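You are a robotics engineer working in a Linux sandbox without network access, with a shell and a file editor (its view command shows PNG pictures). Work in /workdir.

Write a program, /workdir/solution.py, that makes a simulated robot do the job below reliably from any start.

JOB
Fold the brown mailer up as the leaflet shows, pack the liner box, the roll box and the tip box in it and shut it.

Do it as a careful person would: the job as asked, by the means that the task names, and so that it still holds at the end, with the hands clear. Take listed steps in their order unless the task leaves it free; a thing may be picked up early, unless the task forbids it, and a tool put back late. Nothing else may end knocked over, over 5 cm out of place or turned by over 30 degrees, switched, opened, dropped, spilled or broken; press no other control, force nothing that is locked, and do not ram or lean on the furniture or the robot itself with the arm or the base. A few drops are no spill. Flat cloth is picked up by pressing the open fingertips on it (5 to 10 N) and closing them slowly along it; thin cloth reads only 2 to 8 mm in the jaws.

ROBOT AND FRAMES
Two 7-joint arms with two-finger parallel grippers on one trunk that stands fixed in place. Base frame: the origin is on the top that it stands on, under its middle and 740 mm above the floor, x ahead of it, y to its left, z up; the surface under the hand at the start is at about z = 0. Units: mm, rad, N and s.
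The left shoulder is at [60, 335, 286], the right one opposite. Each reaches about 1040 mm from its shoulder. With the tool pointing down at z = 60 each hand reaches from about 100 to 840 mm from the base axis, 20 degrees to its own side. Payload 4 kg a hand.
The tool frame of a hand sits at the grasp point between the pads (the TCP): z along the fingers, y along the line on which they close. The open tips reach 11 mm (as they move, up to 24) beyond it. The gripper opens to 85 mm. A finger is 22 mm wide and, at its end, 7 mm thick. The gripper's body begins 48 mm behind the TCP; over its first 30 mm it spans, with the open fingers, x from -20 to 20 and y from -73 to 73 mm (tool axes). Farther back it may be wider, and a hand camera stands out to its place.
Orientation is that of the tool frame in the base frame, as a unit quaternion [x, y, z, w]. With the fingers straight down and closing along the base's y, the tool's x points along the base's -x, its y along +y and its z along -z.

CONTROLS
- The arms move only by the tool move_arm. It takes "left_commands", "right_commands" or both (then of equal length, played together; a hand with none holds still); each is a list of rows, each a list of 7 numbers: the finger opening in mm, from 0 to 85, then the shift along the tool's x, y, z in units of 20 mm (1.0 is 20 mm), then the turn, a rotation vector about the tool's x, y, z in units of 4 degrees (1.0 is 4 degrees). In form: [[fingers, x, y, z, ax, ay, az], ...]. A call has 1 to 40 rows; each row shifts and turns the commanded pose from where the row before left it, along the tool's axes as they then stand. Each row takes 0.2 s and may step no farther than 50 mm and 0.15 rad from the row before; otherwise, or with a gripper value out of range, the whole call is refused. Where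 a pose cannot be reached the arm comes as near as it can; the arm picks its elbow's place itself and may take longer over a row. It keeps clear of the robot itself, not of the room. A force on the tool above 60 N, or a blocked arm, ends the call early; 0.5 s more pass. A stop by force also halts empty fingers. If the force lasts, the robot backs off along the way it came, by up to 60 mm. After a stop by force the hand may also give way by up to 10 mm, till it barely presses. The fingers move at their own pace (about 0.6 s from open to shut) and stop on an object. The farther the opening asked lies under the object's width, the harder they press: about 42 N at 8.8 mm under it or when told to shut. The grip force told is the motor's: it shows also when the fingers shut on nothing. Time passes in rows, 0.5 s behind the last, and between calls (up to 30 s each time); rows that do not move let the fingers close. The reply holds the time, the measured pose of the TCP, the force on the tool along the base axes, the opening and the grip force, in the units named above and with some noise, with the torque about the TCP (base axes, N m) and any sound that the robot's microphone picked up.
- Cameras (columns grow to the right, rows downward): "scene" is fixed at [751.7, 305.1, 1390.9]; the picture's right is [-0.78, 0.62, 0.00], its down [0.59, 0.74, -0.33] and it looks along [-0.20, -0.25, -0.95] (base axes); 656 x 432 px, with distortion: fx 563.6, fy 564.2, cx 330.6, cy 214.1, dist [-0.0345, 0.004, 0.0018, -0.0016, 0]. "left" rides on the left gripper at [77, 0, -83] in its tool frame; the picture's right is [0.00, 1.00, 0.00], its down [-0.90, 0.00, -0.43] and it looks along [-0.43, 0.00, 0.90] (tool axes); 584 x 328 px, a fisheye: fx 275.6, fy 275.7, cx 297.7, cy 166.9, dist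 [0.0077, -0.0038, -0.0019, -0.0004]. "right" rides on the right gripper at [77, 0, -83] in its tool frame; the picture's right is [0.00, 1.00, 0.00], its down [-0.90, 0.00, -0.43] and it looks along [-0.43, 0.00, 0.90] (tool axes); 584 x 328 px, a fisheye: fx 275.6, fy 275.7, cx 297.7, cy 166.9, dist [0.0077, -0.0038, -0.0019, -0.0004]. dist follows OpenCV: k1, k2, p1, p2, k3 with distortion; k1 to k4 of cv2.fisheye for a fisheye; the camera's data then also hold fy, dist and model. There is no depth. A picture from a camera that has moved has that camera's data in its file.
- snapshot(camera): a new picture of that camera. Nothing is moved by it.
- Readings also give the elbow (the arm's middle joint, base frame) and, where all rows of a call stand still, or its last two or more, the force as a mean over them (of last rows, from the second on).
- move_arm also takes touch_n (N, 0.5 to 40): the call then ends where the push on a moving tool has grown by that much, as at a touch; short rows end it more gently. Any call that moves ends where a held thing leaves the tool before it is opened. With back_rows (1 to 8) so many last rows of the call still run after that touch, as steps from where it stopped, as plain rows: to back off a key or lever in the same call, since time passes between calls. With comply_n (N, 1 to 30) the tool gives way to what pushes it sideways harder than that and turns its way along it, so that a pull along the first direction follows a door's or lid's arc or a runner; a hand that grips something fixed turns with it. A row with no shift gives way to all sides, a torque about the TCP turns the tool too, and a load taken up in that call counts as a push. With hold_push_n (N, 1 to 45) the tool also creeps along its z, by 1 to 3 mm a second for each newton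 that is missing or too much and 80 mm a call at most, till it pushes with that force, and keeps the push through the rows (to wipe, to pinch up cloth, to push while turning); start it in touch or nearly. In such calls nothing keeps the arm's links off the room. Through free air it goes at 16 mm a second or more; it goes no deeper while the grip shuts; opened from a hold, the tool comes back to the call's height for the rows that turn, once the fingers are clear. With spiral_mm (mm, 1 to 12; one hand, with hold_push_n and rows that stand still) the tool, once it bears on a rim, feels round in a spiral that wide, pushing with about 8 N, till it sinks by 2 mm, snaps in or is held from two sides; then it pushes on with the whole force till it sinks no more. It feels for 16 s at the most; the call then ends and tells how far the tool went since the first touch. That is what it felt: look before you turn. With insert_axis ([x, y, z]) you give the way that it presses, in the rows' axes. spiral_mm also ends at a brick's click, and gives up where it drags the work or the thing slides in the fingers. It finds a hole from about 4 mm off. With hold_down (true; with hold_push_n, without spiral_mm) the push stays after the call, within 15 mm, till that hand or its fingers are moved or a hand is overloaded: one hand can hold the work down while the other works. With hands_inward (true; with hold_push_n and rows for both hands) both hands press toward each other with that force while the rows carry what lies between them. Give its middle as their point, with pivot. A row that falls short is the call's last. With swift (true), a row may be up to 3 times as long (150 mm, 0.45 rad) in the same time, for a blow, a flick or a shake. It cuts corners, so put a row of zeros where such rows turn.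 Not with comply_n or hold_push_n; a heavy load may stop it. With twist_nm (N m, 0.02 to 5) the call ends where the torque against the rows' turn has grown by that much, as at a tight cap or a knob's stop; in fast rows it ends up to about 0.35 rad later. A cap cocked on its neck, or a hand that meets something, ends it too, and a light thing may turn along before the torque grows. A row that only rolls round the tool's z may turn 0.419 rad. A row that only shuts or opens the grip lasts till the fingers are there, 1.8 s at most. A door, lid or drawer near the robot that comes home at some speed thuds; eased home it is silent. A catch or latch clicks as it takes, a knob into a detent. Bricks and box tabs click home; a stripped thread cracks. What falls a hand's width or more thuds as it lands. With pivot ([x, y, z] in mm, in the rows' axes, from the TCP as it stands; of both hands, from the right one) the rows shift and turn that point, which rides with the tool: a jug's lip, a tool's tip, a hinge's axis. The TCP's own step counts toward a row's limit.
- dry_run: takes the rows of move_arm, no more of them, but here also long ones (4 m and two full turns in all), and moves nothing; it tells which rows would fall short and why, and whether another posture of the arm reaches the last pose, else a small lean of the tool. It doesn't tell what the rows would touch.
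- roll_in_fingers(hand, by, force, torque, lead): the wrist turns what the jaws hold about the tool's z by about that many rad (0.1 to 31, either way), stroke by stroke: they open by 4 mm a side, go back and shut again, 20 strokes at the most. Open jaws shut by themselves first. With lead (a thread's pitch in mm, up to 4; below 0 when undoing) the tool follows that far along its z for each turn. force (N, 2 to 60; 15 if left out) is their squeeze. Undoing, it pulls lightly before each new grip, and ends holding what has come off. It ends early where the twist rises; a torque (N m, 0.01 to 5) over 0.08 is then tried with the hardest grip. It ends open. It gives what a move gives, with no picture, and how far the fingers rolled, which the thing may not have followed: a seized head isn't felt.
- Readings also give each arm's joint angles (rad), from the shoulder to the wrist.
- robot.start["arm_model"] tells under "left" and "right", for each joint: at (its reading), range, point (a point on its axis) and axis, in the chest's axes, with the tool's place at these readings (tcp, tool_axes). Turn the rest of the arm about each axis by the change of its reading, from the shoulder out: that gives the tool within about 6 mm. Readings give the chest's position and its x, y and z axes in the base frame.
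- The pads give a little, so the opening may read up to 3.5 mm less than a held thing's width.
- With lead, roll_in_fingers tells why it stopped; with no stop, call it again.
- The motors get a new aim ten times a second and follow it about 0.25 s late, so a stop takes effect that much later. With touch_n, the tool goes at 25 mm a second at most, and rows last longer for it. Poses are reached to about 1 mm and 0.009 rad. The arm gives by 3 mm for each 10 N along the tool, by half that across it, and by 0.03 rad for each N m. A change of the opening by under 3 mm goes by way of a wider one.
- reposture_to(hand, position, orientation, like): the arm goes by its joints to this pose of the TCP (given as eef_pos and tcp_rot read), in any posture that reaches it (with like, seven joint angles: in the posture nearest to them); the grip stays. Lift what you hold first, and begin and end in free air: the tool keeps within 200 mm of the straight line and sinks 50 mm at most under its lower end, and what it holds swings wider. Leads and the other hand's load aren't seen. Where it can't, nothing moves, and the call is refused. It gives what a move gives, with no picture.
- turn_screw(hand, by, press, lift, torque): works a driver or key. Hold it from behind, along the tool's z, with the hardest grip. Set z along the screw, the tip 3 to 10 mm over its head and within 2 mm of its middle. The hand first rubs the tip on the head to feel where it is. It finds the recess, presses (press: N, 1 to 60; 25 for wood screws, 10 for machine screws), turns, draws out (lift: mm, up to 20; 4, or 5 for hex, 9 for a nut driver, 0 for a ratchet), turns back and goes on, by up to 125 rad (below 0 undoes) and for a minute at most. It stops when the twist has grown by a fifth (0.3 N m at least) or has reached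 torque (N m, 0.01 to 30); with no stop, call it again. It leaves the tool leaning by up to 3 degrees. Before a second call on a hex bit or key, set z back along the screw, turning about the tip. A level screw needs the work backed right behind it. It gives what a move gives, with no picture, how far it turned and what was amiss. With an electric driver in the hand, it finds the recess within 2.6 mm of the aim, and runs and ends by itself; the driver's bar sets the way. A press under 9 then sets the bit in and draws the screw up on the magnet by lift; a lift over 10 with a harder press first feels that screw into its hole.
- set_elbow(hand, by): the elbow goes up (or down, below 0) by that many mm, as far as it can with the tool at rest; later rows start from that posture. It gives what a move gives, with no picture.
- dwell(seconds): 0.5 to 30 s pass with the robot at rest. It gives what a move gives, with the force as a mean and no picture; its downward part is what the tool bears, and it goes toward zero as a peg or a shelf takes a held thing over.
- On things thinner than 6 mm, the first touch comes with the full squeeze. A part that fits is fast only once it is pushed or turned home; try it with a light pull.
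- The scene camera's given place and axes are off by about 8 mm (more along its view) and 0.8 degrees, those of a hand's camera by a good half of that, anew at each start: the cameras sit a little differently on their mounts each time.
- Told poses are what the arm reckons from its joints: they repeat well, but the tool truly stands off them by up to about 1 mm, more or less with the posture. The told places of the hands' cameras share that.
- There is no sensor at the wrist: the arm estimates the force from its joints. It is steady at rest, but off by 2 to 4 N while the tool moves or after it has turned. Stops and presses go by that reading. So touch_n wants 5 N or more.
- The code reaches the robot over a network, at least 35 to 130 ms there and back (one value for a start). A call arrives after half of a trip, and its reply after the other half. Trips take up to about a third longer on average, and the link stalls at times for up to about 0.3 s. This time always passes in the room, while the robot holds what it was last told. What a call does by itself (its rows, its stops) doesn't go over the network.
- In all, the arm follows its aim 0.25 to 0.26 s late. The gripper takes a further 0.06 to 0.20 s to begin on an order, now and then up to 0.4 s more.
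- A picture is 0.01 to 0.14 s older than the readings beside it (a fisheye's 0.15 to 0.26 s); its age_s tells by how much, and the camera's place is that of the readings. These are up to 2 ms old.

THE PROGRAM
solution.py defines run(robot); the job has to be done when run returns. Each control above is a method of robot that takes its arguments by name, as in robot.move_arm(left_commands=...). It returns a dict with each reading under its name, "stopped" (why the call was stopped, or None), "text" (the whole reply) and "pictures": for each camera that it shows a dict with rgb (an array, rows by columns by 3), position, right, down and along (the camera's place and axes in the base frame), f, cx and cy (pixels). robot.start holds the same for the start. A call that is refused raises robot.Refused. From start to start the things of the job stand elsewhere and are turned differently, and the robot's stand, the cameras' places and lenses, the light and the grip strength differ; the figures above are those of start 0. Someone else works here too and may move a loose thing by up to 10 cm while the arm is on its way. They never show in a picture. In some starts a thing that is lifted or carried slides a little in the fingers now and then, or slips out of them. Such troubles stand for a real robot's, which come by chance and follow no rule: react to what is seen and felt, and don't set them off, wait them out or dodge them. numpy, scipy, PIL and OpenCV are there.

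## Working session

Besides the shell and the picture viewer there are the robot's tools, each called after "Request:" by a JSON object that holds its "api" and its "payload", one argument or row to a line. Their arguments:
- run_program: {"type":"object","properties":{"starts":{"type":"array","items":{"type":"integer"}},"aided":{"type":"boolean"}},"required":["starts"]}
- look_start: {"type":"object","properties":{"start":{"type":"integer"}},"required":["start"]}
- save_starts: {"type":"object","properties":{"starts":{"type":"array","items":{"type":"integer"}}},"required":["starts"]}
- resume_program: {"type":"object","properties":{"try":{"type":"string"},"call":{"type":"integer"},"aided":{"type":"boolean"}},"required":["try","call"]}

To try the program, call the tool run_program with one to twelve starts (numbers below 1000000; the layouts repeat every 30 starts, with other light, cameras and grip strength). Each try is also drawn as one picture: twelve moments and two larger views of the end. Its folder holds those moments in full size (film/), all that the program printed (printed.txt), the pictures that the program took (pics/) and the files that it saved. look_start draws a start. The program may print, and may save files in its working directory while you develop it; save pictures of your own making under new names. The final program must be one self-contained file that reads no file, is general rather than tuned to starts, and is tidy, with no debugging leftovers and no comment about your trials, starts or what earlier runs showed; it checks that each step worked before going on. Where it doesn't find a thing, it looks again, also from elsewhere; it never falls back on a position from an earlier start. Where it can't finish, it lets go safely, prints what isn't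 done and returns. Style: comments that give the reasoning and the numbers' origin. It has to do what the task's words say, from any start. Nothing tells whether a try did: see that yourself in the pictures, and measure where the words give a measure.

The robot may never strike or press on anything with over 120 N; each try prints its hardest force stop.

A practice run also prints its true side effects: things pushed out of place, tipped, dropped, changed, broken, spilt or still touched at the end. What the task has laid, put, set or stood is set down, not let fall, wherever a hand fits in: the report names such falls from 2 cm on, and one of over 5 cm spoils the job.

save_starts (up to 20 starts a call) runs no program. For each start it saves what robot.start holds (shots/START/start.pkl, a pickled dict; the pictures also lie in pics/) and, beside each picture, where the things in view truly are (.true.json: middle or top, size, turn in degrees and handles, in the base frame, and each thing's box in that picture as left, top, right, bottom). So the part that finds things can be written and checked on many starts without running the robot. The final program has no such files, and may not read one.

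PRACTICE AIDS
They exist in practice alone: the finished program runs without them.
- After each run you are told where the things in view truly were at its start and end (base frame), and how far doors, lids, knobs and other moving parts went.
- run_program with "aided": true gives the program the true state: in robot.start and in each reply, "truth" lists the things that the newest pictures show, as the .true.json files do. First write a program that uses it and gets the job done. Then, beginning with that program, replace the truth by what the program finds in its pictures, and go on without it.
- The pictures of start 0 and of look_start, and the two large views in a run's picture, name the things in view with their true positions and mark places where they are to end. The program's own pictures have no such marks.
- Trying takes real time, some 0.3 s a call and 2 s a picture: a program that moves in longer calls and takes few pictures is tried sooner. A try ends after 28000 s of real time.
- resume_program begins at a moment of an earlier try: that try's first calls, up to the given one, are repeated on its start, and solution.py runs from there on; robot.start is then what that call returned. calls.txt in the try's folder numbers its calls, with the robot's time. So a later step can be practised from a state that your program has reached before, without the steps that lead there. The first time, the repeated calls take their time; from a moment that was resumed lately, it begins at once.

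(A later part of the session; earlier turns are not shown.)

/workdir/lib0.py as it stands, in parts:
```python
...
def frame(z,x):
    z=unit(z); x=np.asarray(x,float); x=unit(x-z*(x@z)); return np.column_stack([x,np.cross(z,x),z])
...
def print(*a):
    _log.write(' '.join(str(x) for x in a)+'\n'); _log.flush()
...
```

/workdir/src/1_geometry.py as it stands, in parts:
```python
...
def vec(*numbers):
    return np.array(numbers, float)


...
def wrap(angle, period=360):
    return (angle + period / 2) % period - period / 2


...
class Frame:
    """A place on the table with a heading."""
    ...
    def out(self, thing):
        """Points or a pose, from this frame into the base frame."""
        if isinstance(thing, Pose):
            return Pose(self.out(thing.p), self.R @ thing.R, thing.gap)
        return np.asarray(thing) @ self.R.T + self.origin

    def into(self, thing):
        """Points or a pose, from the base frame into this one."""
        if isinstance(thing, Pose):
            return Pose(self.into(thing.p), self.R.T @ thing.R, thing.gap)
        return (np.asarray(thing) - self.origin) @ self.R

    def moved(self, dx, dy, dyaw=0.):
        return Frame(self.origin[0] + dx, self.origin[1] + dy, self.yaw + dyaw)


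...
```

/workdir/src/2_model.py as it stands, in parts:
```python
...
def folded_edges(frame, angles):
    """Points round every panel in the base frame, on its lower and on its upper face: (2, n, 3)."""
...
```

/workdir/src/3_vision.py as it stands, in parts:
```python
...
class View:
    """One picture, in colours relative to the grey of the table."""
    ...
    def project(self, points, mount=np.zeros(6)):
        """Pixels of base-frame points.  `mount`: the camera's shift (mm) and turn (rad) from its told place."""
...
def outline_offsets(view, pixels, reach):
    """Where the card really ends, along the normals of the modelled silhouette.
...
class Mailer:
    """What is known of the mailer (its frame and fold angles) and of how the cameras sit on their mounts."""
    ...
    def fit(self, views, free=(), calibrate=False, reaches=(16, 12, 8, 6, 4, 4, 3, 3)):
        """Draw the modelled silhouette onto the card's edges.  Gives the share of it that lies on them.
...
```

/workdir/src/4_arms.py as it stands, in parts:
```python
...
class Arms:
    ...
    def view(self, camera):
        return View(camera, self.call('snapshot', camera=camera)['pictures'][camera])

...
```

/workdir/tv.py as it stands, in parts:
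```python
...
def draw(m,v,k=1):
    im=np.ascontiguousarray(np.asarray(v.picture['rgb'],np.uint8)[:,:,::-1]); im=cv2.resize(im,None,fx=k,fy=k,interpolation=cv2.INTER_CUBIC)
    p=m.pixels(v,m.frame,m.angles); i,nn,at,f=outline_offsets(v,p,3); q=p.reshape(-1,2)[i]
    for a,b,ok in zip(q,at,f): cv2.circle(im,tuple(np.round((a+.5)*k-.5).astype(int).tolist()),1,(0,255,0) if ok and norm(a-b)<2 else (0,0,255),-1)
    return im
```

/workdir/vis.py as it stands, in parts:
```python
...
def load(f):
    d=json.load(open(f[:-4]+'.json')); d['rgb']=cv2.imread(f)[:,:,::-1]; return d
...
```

```bash
cd /workdir && grep -E "^FIT|^===|^pack |^Packing" runs/059_start105/log.txt | cut -c1-200; for r in runs/059_start*; do echo -n "$r: "; grep -E "^FIT" $r/log.txt | awk '{print $2}' | sort -n | head -3 | tr '\n' ' '; echo; done; sed -n 1,220p src/3_vision.py
```

```text
=== 0 turn the blank after call 0 wall 0
FIT 0.94 at [ 463.2 -205.6] 59.1 true-est M[-1 2 y-0] 
FIT 0.88 at [ 463.2 -205.8] 59.1 true-est M[-1 2 y-0] 
FIT 0.89 at [ 463.2 -205.7] 59.1 true-est M[-1 2 y-0] 
FIT 0.83 at [391.2 -54.6] -3.6 true-est M[-1 -1 y-0] 
FIT 0.89 at [332.3 -12.7] -87.9 true-est M[0 -1 y-0] 
=== 1 raise the front wall after call 96 wall 551
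FIT 0.85 at [333.5 -11.9] -88.2 true-est M[0 -1 y0] FW 87/89 RFE 0/-20 LFE -16/-20
=== 2 raise the back wall after call 117 wall 679
FIT 0.82 at [334.  -12.7] -88.2 true-est M[-1 -1 y0] FW 87/89 BW 79/81 lid -29/-31 RFE 1/-20 RBE -16/-15 LFE -16/-20 LBE -15/-15
=== 3 fold the ears in after call 139 wall 830
FIT 0.89 at [336.7 -13.5] -87.4 true-est M[0 -2 y0] FW 80/82 BW 66/65 lid -31/-31 RFE 88/89 RBE 83/85 RIW 33/31 LFE -18/-20 LBE -12/-11
FIT 0.91 at [338.2 -12.5] -87.5 true-est M[-1 -1 y-0] FW 82/83 BW 75/76 lid -30/-31 RFE 89/89 RBE 84/85 RIW 32/31 LFE 88/88 LBE 83/86 LIW 37/32
=== 4 roll the side walls in after call 199 wall 1444
FIT 0.90 at [338.1  -8.9] -88.0 true-est M[3 -1 y-0] FW 86/90 BW 85/87 lid 7/4 RFE 88/89 RBE 81/85 RIW 31/31 LFE 89/88 LBE 83/86 LOW 55/50 LWT 25/19 LIW 69/76
FIT 0.72 at [338.6  -8.8] -88.1 true-est M[2 -2 y0] lid -1/4 RFE 88/89 RBE 78/85 RIW 32/31
FIT 0.67 at [339.4 -12. ] -87.6 true-est M[-1 -1 y-0] lid -1/4
=== 5 pack the boxes after call 265 wall 1812
pack roll box None [0. 0.] 0 [-32.    2.9  11. ] 2.0 0
FIT 0.88 at [340.3  -8.2] -87.6 true-est M[3 -2 y-0] lid -1/4
pack tip box None [0. 0.] 0 [33.9  1.3 11. ] 2.0 0
FIT 0.88 at [340.3  -7.9] -87.6 true-est M[3 -2 y-0] lid -2/4
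Packing the liner box: the box slipped out of the fingers
FIT 0.88 at [340.3  -7.9] -87.6 true-est M[3 -2 y-0] lid -1/4
pack liner box None [0. 0.] 0 [ 1.8 -8.4 27. ] 92.0 0
FIT 0.87 at [340.3  -7.9] -87.6 true-est M[3 -2 y-0] lid -2/4
FIT 0.65 at [339.4 -13. ] -87.6 true-est M[-2 -1 y-0] lid -1/4
=== 6 fold the wings after call 367 wall 2313
FIT 0.72 at [338.8  -8.9] -88.0 true-est M[2 -2 y0] lid -7/-5 RLW 92/93
FIT 0.71 at [338.  -10.2] -87.9 true-est M[1 -1 y-0] lid -6/-4 RLW 93/93 LLW 93/94
=== 7 fold the tuck flap after call 403 wall 2548
FIT 0.79 at [338.3 -13.6] -88.0 true-est M[-3 -1 y-0] lid -15/-7 TF 55/56 RLW 97/93 LLW 94/94
=== 8 shut the lid after call 421 wall 2654
FIT 0.79 at [338.  -14.1] -88.5 true-est M[-2 -1 y-1] lid 91/91 TF 90/89 RLW 97/93 LLW 94/94
runs/059_start101: 0.86 0.87 0.87 
runs/059_start102: 0.83 0.83 0.85 
runs/059_start103: 0.87 0.88 0.88 
runs/059_start105: 0.65 0.67 0.71 
runs/059_start108: 0.82 0.84 0.85 
runs/059_start109: 0.85 0.86 0.86 
runs/059_start69: 0.87 0.88 0.88 
runs/059_start85: 0.87 0.87 0.88 
runs/059_start90: 0.89 0.91 0.91 
runs/059_start91: 0.88 0.88 0.88 
runs/059_start93: 0.89 0.90 0.91 
runs/059_start95: 0.89 0.90 0.90 

# -------------------------------------------------------------------- seeing

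class View:
    """One picture, in colours relative to the grey of the table."""

    def __init__(self, camera, picture):
        self.camera, self.picture = camera, picture
        self.position = vec(*picture['position'])
        self.axes = np.array([picture['right'], picture['down'], picture['along']], float)
        rgb = cv2.GaussianBlur(np.asarray(picture['rgb'], np.float32)[..., :3], (0, 0), .8) + 1
        # Of what is well lit, the table is the large part that is least warm in colour.
        coarse = cv2.resize(rgb, None, fx=1 / 6, fy=1 / 6, interpolation=cv2.INTER_AREA).reshape(-1, 3)
        lit = coarse[coarse[:, 1] > .65 * np.percentile(coarse[:, 1], 85)]
        order = np.argsort(lit[:, 0] / lit[:, 2])
        red, green, blue = np.moveaxis(rgb / np.median(lit[order[len(lit) // 12:len(lit) // 3]], axis=0), -1, 0)
        self.light = (red + green + blue) / 3
        self.red, self.blue = np.log(red / green), np.log(blue / green)
        # The card has log(R/G) = 0.18 and log(B/G) = -0.26 in sun and shade alike.
        warmth = (self.red - self.blue) / .44
        self.card = np.clip(warmth, 0, 1) * np.clip((2.3 - warmth) * 2, 0, 1) * np.clip(self.red * 10 + 1, 0, 1)
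        # The lens's rim and the dark fingers, low in the picture, tell nothing about what is behind them.
        low = np.arange(len(rgb))[:, None] > picture['cy'] + 25
        self.blind = (self.light < .12) | (low & (self.light < .42) & (self.card < .7))
        self.card[self.blind] = .5

    def project(self, points, mount=np.zeros(6)):
        """Pixels of base-frame points.  `mount`: the camera's shift (mm) and turn (rad) from its told place."""
        q = ((points - self.position) @ self.axes.T - mount[:3]) @ Rotation.from_rotvec(mount[3:]).as_matrix()
        k = self.picture['dist']
        if self.picture['model'] == 'fisheye':
            radius = norm(q[..., :2]) + 1e-9
            angle = np.minimum(np.arctan2(radius, q[..., 2]), 1.5)
            xy = q[..., :2] * (angle * np.polyval([*k[3::-1], 1], angle ** 2) / radius)[..., None]
        else:
            x, y = np.moveaxis(np.clip(q[..., :2] / np.maximum(q[..., 2:], 1), -1.5, 1.5), -1, 0)
            r2 = x * x + y * y
            scale = np.polyval([k[4], k[1], k[0], 1], r2)
            xy = np.stack([x * scale + 2 * k[2] * x * y + k[3] * (r2 + 2 * x * x),
                           y * scale + 2 * k[3] * x * y + k[2] * (r2 + 2 * y * y)], axis=-1)
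        return xy * (self.picture['f'], self.picture['fy']) + (self.picture['cx'], self.picture['cy'])

    def colour(self, box):
        """About 1 on that box's print (blue, orange, green), 0 or less on the table and the card."""
        strength = {'roll box': self.blue / .4,
                    'tip box': np.minimum(self.red + .69 * self.blue, self.red) / .25,
                    'liner box': -np.maximum(self.red, self.blue) / .3}[box]
        return strength * (self.light > .15)

    def silhouette(self, pixels):
        """What the mailer covers, given the pixels of folded_edges."""
        covered = np.zeros(self.card.shape, np.uint8)
        for face in (*pixels, pixels.mean(axis=0)):
            for outline in np.split(np.round(face * 8).astype(np.int32), EDGE_STARTS):
                cv2.fillPoly(covered, [outline], 1, shift=3)
        return covered


def sample(image, pixels, outside):
    pixels = pixels.astype(np.float32)
    return cv2.remap(image.astype(np.float32), pixels[..., 0], pixels[..., 1], cv2.INTER_LINEAR,
                     borderMode=cv2.BORDER_CONSTANT, borderValue=outside)


def find_blank(views):
    """The flat blank's frame to about 10 mm, or None: its outline is slid and turned over a top view."""
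    card, seen = np.zeros(Plan.SHAPE, np.float32), np.zeros(Plan.SHAPE, np.float32)
    for view in views:
        pixels = view.project(Plan.points())
        weight = 1 - sample(view.blind, pixels, 1)
        card, seen = card + weight * (sample(view.card, pixels, 0) - .4), seen + weight
    card /= np.maximum(seen, 1)
    best, found = .2, None
    for yaw in range(0, 360, 4):
        inside = Plan.stamp(flat_outlines(Frame(yaw=yaw)), 70)
        around = cv2.dilate(inside, disc(5)) - inside
        score = cv2.filter2D(card, -1, (inside.astype(np.float32) - around) / inside.sum(),
                             borderType=cv2.BORDER_CONSTANT)
        if score.max() > best:
            best, found = score.max(), Frame(*Plan.points().reshape(-1, 3)[score.argmax(), :2], yaw)
    return found


def find_box(name, view, mount, z=0):
    """Candidates for a small box that stands at height z, as (misfit in mm, frame).

    Each is printed in its own colour all round a white label, so the hull of
    a coloured patch is its silhouette; a cuboid of the known size is fitted to it.
    """
    colour = view.colour(name)
    weak = (colour > .33).astype(np.uint8)
    weak &= cv2.dilate((cv2.blur(colour, (3, 3)) > .5).astype(np.uint8), disc(45))
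    count, labels, stats, _ = cv2.connectedComponentsWithStats(cv2.morphologyEx(weak, cv2.MORPH_CLOSE, disc(2)))
    plan_pixels = view.project(Plan.points() + (0, 0, z + BOX_HEIGHT / 2), mount)
    directions = np.column_stack([cosd(np.arange(0, 360, 10)), sind(np.arange(0, 360, 10))])
    length, width = BOXES[name]
    candidates = []
    for label in np.flatnonzero(stats[1:count, cv2.CC_STAT_AREA] > 25) + 1:
        hull = cv2.convexHull(cv2.findNonZero((labels == label).astype(np.uint8)))
        inside = cv2.fillConvexPoly(np.zeros_like(weak), hull, 1)
        cells = Plan.points()[sample(inside, plan_pixels, 0) > .5][:, :2]
        if not .4 < len(cells) * Plan.CELL ** 2 / (length * width) < 3:
            continue
        extent = (hull[:, 0] @ directions.T).max(axis=0)
        mm_per_pixel = Plan.CELL * np.sqrt(len(cells) / inside.sum())

        def misses(x):
            corners = view.project(box_corners(name, Frame(*x)) + (0, 0, z), mount)
            return ((corners @ directions.T).max(axis=0) - extent) * mm_per_pixel

        best = min((least_squares(misses, [*cells.mean(axis=0), yaw], loss='soft_l1', diff_step=1e-3)
                    for yaw in (30, 90, 150)), key=lambda result: result.cost)
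        candidates.append((np.sqrt(np.mean(best.fun ** 2)), Frame(*best.x)))
    return candidates


def outline_offsets(view, pixels, reach):
    """Where the card really ends, along the normals of the modelled silhouette.

    Gives each silhouette point's index into the flattened `pixels`, its
    normal, the pixel at which an edge was found and whether one was.
    """
    normals = []
    for outline in np.split(pixels.mean(axis=0), EDGE_STARTS):
        along = np.roll(outline, -1, axis=0) - np.roll(outline, 1, axis=0)
        across = along[:, ::-1] * (1, -1) / (norm(along)[:, None] + 1e-9)
        normals.append(across * np.sign(np.sum(across * (outline - outline.mean(axis=0)), axis=1))[:, None])
    normals = np.vstack(normals)
    index = np.arange(len(normals)) + len(normals) * (np.sum((pixels[1] - pixels[0]) * normals, axis=1) > 0)
    points = pixels.reshape(-1, 2)[index]

    def along_normals(image, steps, outside):
        return sample(image, points[:, None] + normals[:, None] * vec(*steps)[:, None], outside)

    free = along_normals(view.silhouette(pixels), (2.5, 5), 1).max(axis=1) < .3
    free &= along_normals(view.blind, (-3, 0, 3), 1).max(axis=1) < .3
    steps = np.arange(-reach - 2, reach + 2.1, .5)
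    profile = along_normals(np.where(view.blind, np.nan, view.card), steps, np.nan)
    drop = np.nan_to_num(profile[:, :-6] - profile[:, 6:])
    steps = steps[3:-3]
    peak = np.argmax(drop * (1 - .25 * np.abs(steps) / reach), axis=1)
    weight = np.clip(drop - .6 * drop[np.arange(len(peak)), peak, None], 0, None) * (np.abs(steps - steps[peak, None]) <= 2)
    offset = weight @ steps / (weight.sum(axis=1) + 1e-9)
    return index[free], normals[free], (points + normals * offset[:, None])[free], drop.max(axis=1)[free] > .35


class Mailer:
    """What is known of the mailer (its frame and fold angles) and of how the cameras sit on their mounts."""
    # The hand cameras are off by some 4.5 mm and 0.45 degrees, the scene camera by about twice that.
    MOUNT_SPREAD = vec(4, 4, 4, .008, .008, .008)

    def __init__(self):
        self.frame, self.angles = None, {name: 0. for name in PANELS}
        self.fixed = set()
        self.mounts = {camera: np.zeros(6) for camera in (*HANDS, 'scene')}

    def pixels(self, view, frame, angles):
        return view.project(folded_edges(frame, angles), self.mounts[view.camera])

    def overlap(self, views, frame, angles):
        """Card pixels inside the modelled silhouette, less the others inside it."""
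        return sum(np.sum(view.card - .5, where=view.silhouette(self.pixels(view, frame, angles)) > 0)
                   for view in views)

    def scan(self, views, name, low, high):
        """Set one angle to where the silhouette suits best; among equals, nearest to what was expected."""
        self.angles[name] = max(
            [self.angles[name], *np.arange(low, high + 1., 8)],
            key=lambda a: self.overlap(views, self.frame, {**self.angles, name: a}) - abs(a - self.angles[name]))

    def search(self, views):
        """Find the mailer anew in its present shape, in case it was moved: up to 120 mm and 36 degrees."""
        for shift, steps, twist in ((30, 4, 18), (10, 2, 6)):
            shifts = np.arange(-steps, steps + 1) * shift
            self.frame = max((self.frame.moved(dx, dy, k * twist) for dx in shifts for dy in shifts for k in range(-2, 3)),
                             key=lambda frame: self.overlap(views, frame, self.angles))

    def fit(self, views, free=(), calibrate=False, reaches=(16, 12, 8, 6, 4, 4, 3, 3)):
        """Draw the modelled silhouette onto the card's edges.  Gives the share of it that lies on them.

        Gauss-Newton with Cauchy weights, over the frame, the `free` angles and,
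        to calibrate, the mounts: as the blank's size is known, views with the
        wrists turned opposite ways tell a camera's error from the blank's place.
        """
        cameras = sorted({view.camera for view in views}) if calibrate else []
        start = np.concatenate([[0, 0, 0], [self.angles[name] for name in free], *(self.mounts[c] for c in cameras)])
        spread = np.concatenate([[100, 100, 30], [8] * len(free), *(self.MOUNT_SPREAD for _ in cameras)])
        expected = np.where(np.arange(len(start)) < 3 + len(free), start, 0)

        def unpack(x):
            mounts = {**self.mounts, **dict(zip(cameras, x[3 + len(free):].reshape(-1, 6)))}
            return self.frame.moved(*x[:3]), {**self.angles, **dict(zip(free, x[3:]))}, mounts

        def pixels(x):
            frame, angles, mounts = unpack(x)
            points = folded_edges(frame, angles)
            return [view.project(points, mounts[view.camera]) for view in views]

        x = start
        for reach in reaches:
            modelled = pixels(x)
            edges = [outline_offsets(view, p, reach) for view, p in zip(views, modelled)]
            found = np.concatenate([edge[3] for edge in edges])

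            def misses(projected):
                return np.concatenate([np.sum((at - p.reshape(-1, 2)[index]) * normals, axis=1)
                                       for p, (index, normals, at, _) in zip(projected, edges)])

            miss = misses(modelled)
            slopes = np.column_stack([(miss - misses(pixels(x + step))) * 200 for step in np.diag(spread / 200)])
            change = np.zeros(len(x))
            for scale in (reach / 2, reach / 4, reach / 4):
                # Neighbouring points share their errors, hence the weight of a quarter.
                weight = .25 * found / (1 + ((miss - slopes @ change) / scale) ** 2)
                change = np.linalg.solve(slopes.T @ (slopes * weight[:, None]) + np.eye(len(x)),
                                         slopes.T @ (miss * weight) + (expected - x) / spread)
            x = x + change * spread
        self.frame, self.angles, self.mounts = unpack(x)
        return np.sum(found & (np.abs(miss) < 2)) / max(len(found), 100)
```

```bash
cd /workdir && ls runs/059_start105/*.pkl | tr '\n' ' '; cat tv.py; ./l1 059_start105 0 0 >/dev/null; awk '/^=== 4/{f=1} /^=== 5/{f=0} f' runs/059_start105/log.txt | sed -E 's/ +/ /g' | grep -E "look_from|REFUSED|FIT" | cut -c1-220
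```

```text
runs/059_start105/fit019.pkl runs/059_start105/fit038.pkl runs/059_start105/fit072.pkl runs/059_start105/fit084.pkl runs/059_start105/fit096.pkl runs/059_start105/fit117.pkl runs/059_start105/fit139.pkl runs/059_start105/fit169.pkl runs/059_start105/fit199.pkl runs/059_start105/fit228.pkl runs/059_start105/fit244.pkl runs/059_start105/fit265.pkl runs/059_start105/fit286.pkl runs/059_start105/fit305.pkl runs/059_start105/fit320.pkl runs/059_start105/fit361.pkl runs/059_start105/fit367.pkl runs/059_start105/fit385.pkl runs/059_start105/fit403.pkl runs/059_start105/fit421.pkl runs/059_start105/fit441.pkl runs/059_start105/state1.pkl runs/059_start105/state2.pkl runs/059_start105/state3.pkl runs/059_start105/state4.pkl runs/059_start105/state5.pkl runs/059_start105/state6.pkl runs/059_start105/state7.pkl runs/059_start105/state8.pkl runs/059_start105/state9.pkl import glob,pickle,json,time,sys
exec(''.join(open(f).read() for f in sorted(glob.glob('/workdir/src/*.py'))))
from vis import load
np.set_printoptions(precision=1,suppress=True,linewidth=200)
def truth(n):
    T={}
    for c in('scene','left','right'):
        for t in json.load(open(f'shots/{n}/pics/000_{c}.true.json'))['things']: T[t['name']]=t
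    return T
def draw(m,v,k=1):
    im=np.ascontiguousarray(np.asarray(v.picture['rgb'],np.uint8)[:,:,::-1]); im=cv2.resize(im,None,fx=k,fy=k,interpolation=cv2.INTER_CUBIC)
    p=m.pixels(v,m.frame,m.angles); i,nn,at,f=outline_offsets(v,p,3); q=p.reshape(-1,2)[i]
    for a,b,ok in zip(q,at,f): cv2.circle(im,tuple(np.round((a+.5)*k-.5).astype(int).tolist()),1,(0,255,0) if ok and norm(a-b)<2 else (0,0,255),-1)
    return im
#223 L[325 79 303] F[-3 -3 -1] R[321 -76 290] F[-3 -2 0] !l sw67 look_from | M[-1 -1 y-0] 
#224 L[324 139 289] F[-2 -4 -1] R[ 326 -141 290] F[-4 -2 1] !l sw70 look_from | M[-1 -1 y-0] 
FIT 0.90 at [338.1 -8.9] -88.0 true-est M[3 -1 y-0] FW 86/90 BW 85/87 lid 7/4 RFE 88/89 RBE 81/85 RIW 31/31 LFE 89/88 LBE 83/86 LOW 55/50 LWT 25/19 LIW 69/76
#239 L[303 85 291] F[-2 -4 -2] g30 R[329 -44 291] F[-2 -2 0] look_from | M[2 -1 y-0] 
#240 L[325 140 290] F[-3 -3 -2] R[ 325 -141 291] F[-2 -2 1] look_from | M[2 -1 y-0] 
FIT 0.72 at [338.6 -8.8] -88.1 true-est M[2 -2 y0] lid -1/4 RFE 88/89 RBE 78/85 RIW 32/31
#260 L[270 84 291] F[-2 -4 -1] g30 R[ 310 -105 291] F[-2 -1 0] g30 look_from | M[2 -1 y0] 
#261 L[326 140 290] F[-3 -3 -2] R[ 325 -139 289] F[-3 -1 1] look_from | M[2 -1 y0] 
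FIT 0.67 at [339.4 -12. ] -87.6 true-est M[-1 -1 y-0] lid -1/4
```

```bash
cd /workdir && cat > t13.py <<'E'
exec(open('tv.py').read())
ims=[]
for n in (228,367):
    o,yaw,ang,mounts,free,A,M,pics=pickle.load(open(f'runs/059_start105/fit{n}.pkl','rb'))
    m=Mailer(); m.frame=Frame(o[0],o[1],yaw); m.angles=ang; m.mounts=mounts
    vs=[View(c,p) for c,p in pics]
    print(n,{k:(v[:3],np.degrees(v[3:]).round(2).tolist()) for k,v in mounts.items()})
    for v in vs: print(v.camera,v.position,v.axes[2],v.picture.get('age_s'))
    ims.append(np.hstack([draw(m,v,1.5) for v in vs]))
    for v in vs:
        m2=Mailer(); m2.frame=m.frame; m2.angles=dict(ang); m2.mounts=mounts
        print(v.camera,m2.fit([v],free),m2.frame.origin,m2.frame.yaw,M['centre'])
cv2.imwrite('t13.png',np.vstack(ims))
E
python t13.py
```

```text
228 {'left': (array([-4.6, -3.1, -5.9]), [-0.15, -0.15, -0.09]), 'right': (array([-5.1,  0.6,  0. ]), [0.3, 0.04, 0.42]), 'scene': (array([0., 0., 0.]), [0.0, 0.0, 0.0])}
left [248.7 138.5 397.4] [ 0.4  0.  -0.9] 0.178
right [ 248.9 -139.   396.6] [ 0.4 -0.  -0.9] 0.169
left 0.9663608562691132 [337.8 -16.4   0. ] -87.71148691239982 [337.0, -12.0, 2.0]
right 0.9882005899705014 [338.6  -8.    0. ] -87.95242795345368 [337.0, -12.0, 2.0]
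367 {'left': (array([-4.6, -3.1, -5.9]), [-0.15, -0.15, -0.09]), 'right': (array([-5.1,  0.6,  0. ]), [0.3, 0.04, 0.42]), 'scene': (array([0., 0., 0.]), [0.0, 0.0, 0.0])}
left [248.1 139.2 397.2] [ 0.4 -0.  -0.9] 0.164
right [ 249.4 -139.2  396.8] [ 0.4 -0.  -0.9] 0.179
left 0.8863636363636364 [338.8 -14.    0. ] -87.50470875786489 [338.0, -11.0, 2.0]
right 0.86328125 [340.4  -8.1   0. ] -87.4717297402752 [338.0, -11.0, 2.0]
```

View /workdir/t13.png

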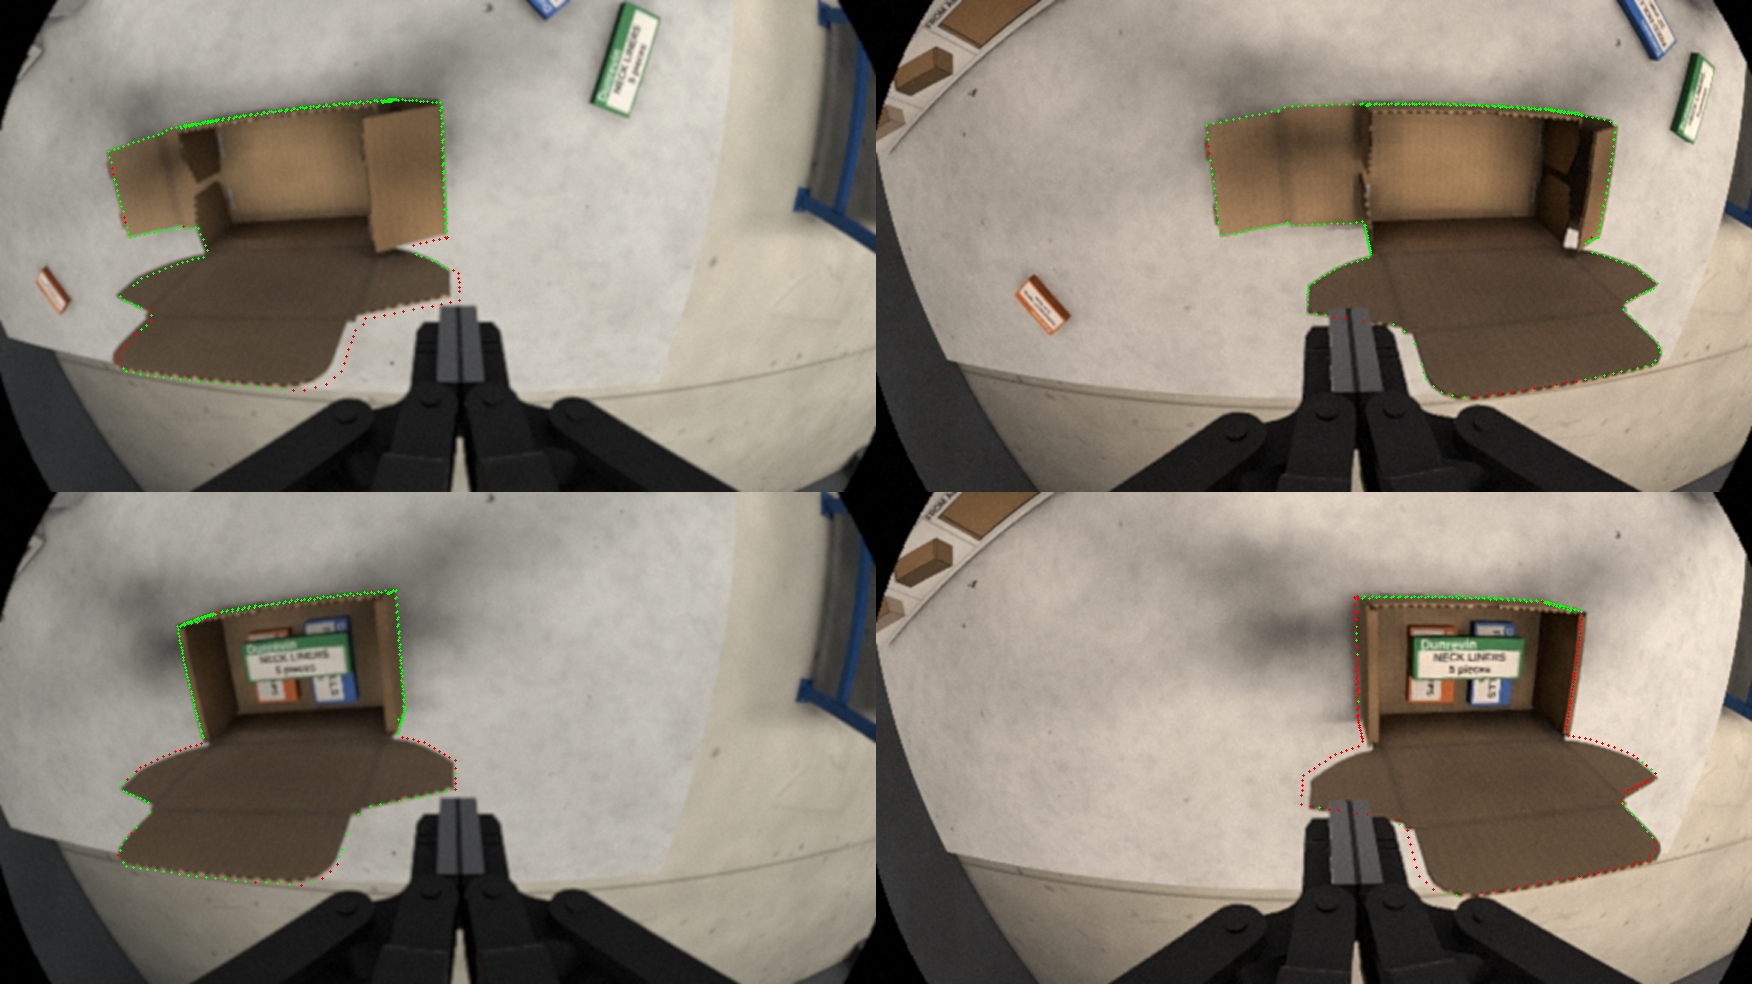

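```bash
cd /workdir && nproc && cat > t14.py <<'E'
exec(open('tv.py').read())
from multiprocessing import Pool
cv2.setNumThreads(1)
def fit2(self, views, free=(), give=.4, reaches=(16, 12, 8, 6, 4, 4, 3, 3)):
        cameras = sorted({view.camera for view in views}) if give else []
        start = np.concatenate([[0, 0, 0], [self.angles[name] for name in free], *(self.mounts[c] for c in cameras)])
        spread = np.concatenate([[100, 100, 30], [8] * len(free), *(give*self.MOUNT_SPREAD for _ in cameras)])
        expected = start
        def unpack(x):
            mounts = {**self.mounts, **dict(zip(cameras, x[3 + len(free):].reshape(-1, 6)))}
            return self.frame.moved(*x[:3]), {**self.angles, **dict(zip(free, x[3:]))}, mounts
        def pixels(x):
            frame, angles, mounts = unpack(x)
            points = folded_edges(frame, angles)
            return [view.project(points, mounts[view.camera]) for view in views]
        x = start
        for reach in reaches:
            modelled = pixels(x)
            edges = [outline_offsets(view, p, reach) for view, p in zip(views, modelled)]
            found = np.concatenate([edge[3] for edge in edges])
            def misses(projected):
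                return np.concatenate([np.sum((at - p.reshape(-1, 2)[index]) * normals, axis=1)
                                       for p, (index, normals, at, _) in zip(projected, edges)])
            miss = misses(modelled)
            slopes = np.column_stack([(miss - misses(pixels(x + step))) * 200 for step in np.diag(spread / 200)])
            change = np.zeros(len(x))
            for scale in (reach / 2, reach / 4, reach / 4):
                weight = .25 * found / (1 + ((miss - slopes @ change) / scale) ** 2)
                change = np.linalg.solve(slopes.T @ (slopes * weight[:, None]) + np.eye(len(x)),
                                         slopes.T @ (miss * weight) + (expected - x) / spread)
            x = x + change * spread
        self.frame, self.angles, _ = unpack(x)
        return np.sum(found & (np.abs(miss) < 2)) / max(len(found), 100)
KEY={'FW':'front','BW':'back','lid':'lid','TF':'tuck',**{c+k:(n,s) for c,s in(('R',1),('L',-1)) for k,n in(('FE','front ear'),('BE','back ear'),('LW','wing'),('OW','outer wall'),('WT','wall top'),('IW','inner wall'))}}
inv={v:k for k,v in KEY.items()}
def one(f):
    o,yaw,ang,mounts,free,A,M,pics=pickle.load(open(f,'rb'))
    if M is None or len(pics)>2: return None
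    vs=[View(c,p) for c,p in pics]; out=[]
    for give in (0,.1,.2,.4):
        m=Mailer(); m.frame=Frame(o[0],o[1],yaw); m.angles=dict(ang); m.mounts=mounts
        q=fit2(m,vs,free,give); d=m.frame.into(vec(*M['centre']))
        ea=[m.angles[n]-A.get(inv[n],0) for n in free if n in('lid','back','front','tuck') or n[0] in('wing','inner wall') or m.angles[n]>30]
        out.append((q,d[0],d[1],wrap(M['yaw']-m.frame.yaw),np.sqrt(np.mean(np.square(ea))) if ea else 0))
    return f,len(pics),out
if __name__=='__main__':
    fs=sorted(glob.glob('runs/059_start*/fit*.pkl'))
    with Pool(6) as p: R=[r for r in p.map(one,fs) if r]
    pickle.dump(R,open('t14.pkl','wb'))
    for k in (1,2):
        X=np.array([r[2] for r in R if r[1]==k]); print('views',k,len(X))
        for i in range(4):
            x=X[:,i]; print(i,'q min %.2f mean %.2f'%(x[:,0].min(),x[:,0].mean()),'mean',x[:,1:].mean(0).round(2).tolist(),'sd',x[:,1:].std(0).round(2).tolist(),'max',np.abs(x[:,1:]).max(0).round(1).tolist())
E
time OMP_NUM_THREADS=1 python t14.py
```

```text
2
views 1 44
0 q min 0.86 mean 0.90 mean [1.16, -0.55, -0.08, 5.55] sd [1.25, 1.0, 0.39, 0.69] max [3.0, 2.5, 0.9, 6.6]
1 q min 0.87 mean 0.89 mean [1.1, -0.53, -0.07, 5.51] sd [1.24, 1.0, 0.39, 0.69] max [3.0, 2.5, 0.9, 6.6]
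2 q min 0.86 mean 0.89 mean [0.98, -0.49, -0.06, 5.43] sd [1.24, 1.0, 0.39, 0.69] max [2.9, 2.4, 0.9, 6.6]
3 q min 0.86 mean 0.89 mean [0.96, -0.51, -0.03, 5.28] sd [1.29, 1.02, 0.39, 0.7] max [3.1, 2.4, 0.8, 6.5]
views 2 166
0 q min 0.65 mean 0.92 mean [-0.18, 0.02, -0.05, 2.23] sd [0.82, 0.82, 0.33, 1.93] max [3.2, 2.0, 0.8, 6.9]
1 q min 0.76 mean 0.94 mean [-0.19, 0.0, -0.06, 2.23] sd [0.72, 0.82, 0.32, 1.91] max [2.9, 2.1, 0.8, 6.7]
2 q min 0.84 mean 0.95 mean [-0.23, -0.02, -0.06, 2.28] sd [0.74, 0.86, 0.32, 1.88] max [2.7, 2.6, 0.8, 6.7]
3 q min 0.85 mean 0.95 mean [-0.23, -0.06, -0.06, 2.32] sd [0.82, 0.95, 0.32, 1.86] max [3.4, 3.0, 0.8, 6.7]
real	0m49.872s
user	1m36.797s
sys	0m0.716s
```

```bash
cd /workdir && ls runs/059_start105 | head -40 | tr '\n' ' '; sed -n 208,219p runs/059_start105/calls.txt | cut -c1-260; ./l1 059_start105 200 213 150; ./l1 059_start91 190 202 150; python - <<'E'
import pickle
s=pickle.load(open('shots/0/start.pkl','rb'))
m=s['arm_model']['left']
for k in ('at','range','point','axis'): print(k,m[k])
E
```

```text
calls.txt film film.png fit019.pkl fit038.pkl fit072.pkl fit084.pkl fit096.pkl fit117.pkl fit139.pkl fit169.pkl fit199.pkl fit228.pkl fit244.pkl fit265.pkl fit286.pkl fit305.pkl fit320.pkl fit361.pkl fit367.pkl fit385.pkl fit403.pkl fit421.pkl fit441.pkl log.txt pics printed.txt solution.py state1.pkl state2.pkl state3.pkl state4.pkl state5.pkl state6.pkl state7.pkl state8.pkl state9.pkl 208 702.6 s move_arm
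209 703.5 s move_arm
210 707.2 s move_arm
211 709.4 s move_arm
212 716.9 s move_arm
213 721.5 s move_arm
214 724.0 s move_arm
215 726.7 s move_arm
216 729.5 s move_arm
217 731.9 s move_arm
218 733.2 s move_arm
219 735.1 s move_arm
#200 R[37 -3 9] F[2 -2 1] hold_base | M[-1 -1 y-0] 
#201 R[37 -3 5] F[7 -6 39] hold_base | M[-1 -1 y-0] 
#202 L[-220 250 117] F[3 -2 0] square_walls | M[-1 -1 y-0] 
#203 L[-70 250 117] F[2 -3 -2] square_walls | M[-1 -1 y-0] 
#204 L[-70 3 208] F[3 -1 -1] square_walls | M[-1 -1 y-0] TF 2 BW 92 lid 23 
#205 L[-201 32 279] F[4 -4 -1] square_walls | M[-1 -1 y-0] BW 89 lid 4 
#206 L[-75 -111 50] F[3 -3 -2] square_walls | M[-1 -1 y-0] 
#207 L[-75 -91 50] F[3 -2 -1] square_walls | M[-1 -1 y-0] FW 90 
#208 L[-215 -91 150] F[4 -3 -1] !l sw-11 q4=2.44 q7=3.02 square_walls | M[-1 -1 y-0] 
#209 R[37 -2 8] F[2 -3 0] square_walls | M[-1 -1 y-0] 
#210 R[28 -9 10] F[2 -3 1] hold_base | M[-1 -1 y-0] 
#211 R[28 -9 4] F[6 -4 40] hold_base | M[-1 -1 y-0] 
#212 L[-267 -7 29] F[4 -3 -1] R[28 -9 4] F[6 -4 40] !l sw23 q4=2.48 fold_side | M[-1 -1 y-0] 
#213 L[-113 -6 103] F[3 -3 -1] R[28 -9 4] F[5 -4 40] !l sw41 q4=2.45 fold_side | M[-1 -1 y-0] LIW 53 LWT 8 LOW 64 
#190 R[37 -3 5] F[5 0 39] hold_base | M[-1 -0 y-0] 
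#191 L[-220 250 117] F[4 0 3] square_walls | M[-1 -0 y-0] 
#192 L[-70 251 117] F[2 0 1] square_walls | M[-1 -0 y-0] 
#193 L[-70 4 207] F[2 0 3] square_walls | M[-1 -0 y-0] TF 2 BW 92 lid 23 
#194 L[-199 32 279] F[4 1 2] square_walls | M[-1 -0 y-0] BW 88 lid 4 
#195 L[-74 -111 50] F[4 1 1] !l sw14 q4=2.45 square_walls | M[-1 -0 y-0] 
#196 L[-75 -91 50] F[2 -1 0] !l sw16 q4=2.41 square_walls | M[-1 -0 y-0] FW 90 
#197 L[-215 -91 150] F[3 1 0] !l sw23 q4=2.42 square_walls | M[-1 -0 y-0] 
#198 R[37 -4 8] F[-3 2 4] square_walls | M[-1 -0 y-0] 
#199 R[29 -10 10] F[-4 5 5] hold_base | M[-1 -0 y-0] 
#200 R[29 -9 4] F[2 3 40] hold_base | M[-1 -0 y-0] 
#201 L[-266 -7 29] F[3 1 -2] R[29 -9 4] F[3 3 40] fold_side | M[-1 -0 y-0] 
#202 L[-112 -6 103] F[-2 -1 2] R[29 -9 4] F[2 3 40] !l sw53 fold_side | M[-1 -0 y-0] LIW 46 LWT 7 LOW 69 LBE 87 
at [-0.01012, 0.36006, -0.66881, 1.52926, 0.22654, 1.33099, 2.46039]
range [[-3.05433, 3.05433], [-2.19911, 2.19911], [-3.05433, 3.05433], [0.03491, 2.53073], [-3.05433, 3.05433], [-2.04204, 2.04204], [-3.05433, 3.05433]]
point [[60.0, 330.0, -128.3], [59.9, 335.4, 0.0], [134.0, 342.5, 196.9], [204.4, 338.2, 395.2], [358.0, 205.6, 347.1], [437.9, 140.7, 322.0], [437.7, 140.5, 154.6]]
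axis [[0.0, 0.0, -1.0], [-0.0102, 0.9999, 0.0], [0.3522, 0.0036, 0.9359], [0.5724, 0.7904, -0.2184], [0.7545, -0.6119, -0.2373], [0.6299, 0.7767, -0.0003], [0.0, -0.0004, -1.0]]
```

```bash
cd /workdir && ./l1 059_start102 202 232 200; for r in runs/059_start*; do echo -n "$r: "; grep END $r/log.txt | grep -oE "'(LWT|LIW|RWT|RIW|lid|TF)': [0-9]+" | tr '\n' ' '; echo; done
```

```text
#202 L[-95 18 9] F[-4 -8 46] g10 R[28 -8 4] F[5 2 38] fold_side | M[-0 0 y-0] LIW 90 LWT 90 TEXT heard: click, click
#203 L[-93 17 9] F[-3 -7 40] g30 leave_wall | M[-0 0 y-0] LIW 86 LWT 94 
#204 L[-95 -25 110] F[2 -4 -2] g30 leave_wall | M[-0 0 y-0] 
#205 R[29 -9 8] F[1 2 -2] left_wall | M[-0 0 y-0] 
FIT 0.85 at [336.1 15.6] -93.0 true-est M[1 -0 y-0] lid -1/4 RFE 88/89 RBE 81/86 RIW 29/30
#212 L[-95 -32 85] F[1 -3 -1] g28 !l sw13 q4=2.44 hold_wall | M[1 -0 y-0] 
#213 L[-95 -22 48] F[1 -3 0] g10 !l sw15 q4=2.46 hold_wall | M[1 -1 y-0] 
#214 L[-94 -21 43] F[0 -5 18] g10 !l sw15 q4=2.47 hold_wall | M[1 -0 y-0] 
#215 L[-94 -20 34] F[0 -4 18] g10 R[267 -6 28] F[0 2 -1] !r sw25 q4=2.45 fold_side | M[1 -0 y-0] 
#216 L[-95 -20 29] F[1 -3 17] g10 R[113 -6 102] F[3 0 -1] fold_side | M[1 -0 y-0] RIW 47 RWT 7 ROW 68 
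#217 L[-95 -20 29] F[1 -4 16] g10 R[142 -6 83] F[1 0 1] g71 !r sw40 q4=2.45 fold_side | M[1 -0 y-0] RIW 53 ROW 65 
#218 L[-95 -20 28] F[1 -3 16] g10 R[82 -6 76] F[1 1 1] g68 fold_side | M[1 -0 y-0] RWT 11 RIW 64 ROW 90 RBE 90 
#219 L[-95 -20 28] F[0 -3 15] g10 R[88 -6 35] F[0 3 0] g24 fold_side | M[1 -0 y-0] RIW 136 RWT 20 TEXT stopped in row 7 (right hand): the held thing left the tool
#220 L[-95 -20 28] F[0 -3 15] g10 R[88 -6 34] F[-2 2 0] g24 fold_side | M[1 -0 y-0] RWT 22 
#221 L[-93 -20 28] F[3 -2 14] g10 R[91 5 30] F[-2 3 -2] g21 fold_side | M[1 3 y1] RIW 131 RWT 32 TEXT stopped in row 4 (right hand): the held thing left the tool
#222 L[-93 -19 27] F[3 -1 14] g10 R[96 16 22] F[2 -4 10] g10 fold_side | M[1 4 y2] RIW 122 RWT 58 
#223 L[-91 -19 27] F[5 -4 -1] g10 R[99 17 9] F[0 0 11] g10 fold_side | M[3 3 y1] RIW 92 RWT 88 TEXT heard: click, click stopped in row 5 (right hand): the force on the tool passed its limit at 60 N (t
The right side wall: stopped in row 5 (right hand): the force on the tool passed its limit at 60 N (the readings are from after the stop)
#224 R[98 11 22] F[0 3 2] recover | M[3 3 y1] 
#225 R[96 -25 129] F[0 3 -4] recover | M[1 2 y1] 
#226 L[-93 -20 28] F[1 -3 -1] g30 !l sw17 q4=2.48 recover | M[1 2 y1] LWT 92 
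#227 L[-93 -62 130] F[2 -4 -2] g30 !l sw9 q4=2.41 recover | M[1 2 y1] 
FIT 0.83 at [339.1 13.8] -92.0 true-est M[-0 -1 y0] lid -1/4
=== 5 pack the boxes after call 233 wall 1459
runs/059_start101: 'lid': 90 'RIW': 94 'RWT': 85 'LIW': 89 'LWT': 89 'TF': 90 
runs/059_start102: 'lid': 90 'RIW': 92 'RWT': 86 'LIW': 89 'LWT': 92 'TF': 90 
runs/059_start103: 'lid': 90 'RIW': 88 'RWT': 92 'LIW': 88 'LWT': 92 'TF': 90 
runs/059_start105: 'lid': 91 'RIW': 86 'RWT': 92 'LIW': 88 'TF': 89 'LWT': 92 
runs/059_start108: 'lid': 91 'RIW': 88 'RWT': 90 'LIW': 88 'LWT': 92 'TF': 89 
runs/059_start109: 'lid': 91 'RIW': 86 'RWT': 92 'LIW': 89 'LWT': 91 'TF': 89 
runs/059_start69: 
runs/059_start85: 'lid': 90 'RIW': 87 'RWT': 92 'LIW': 90 'LWT': 89 'TF': 90 
runs/059_start90: 'lid': 90 'RIW': 86 'RWT': 93 'LIW': 90 'LWT': 90 'TF': 90 
runs/059_start91: 'lid': 90 'RIW': 89 'RWT': 90 'LIW': 97 'LWT': 82 'TF': 89 
runs/059_start93: 'TF': 90 'lid': 90 'RIW': 86 'RWT': 92 'LIW': 88 'LWT': 92 
runs/059_start95: 'lid': 90 'RIW': 86 'RWT': 92 'LIW': 88 'LWT': 92 'TF': 90 
```

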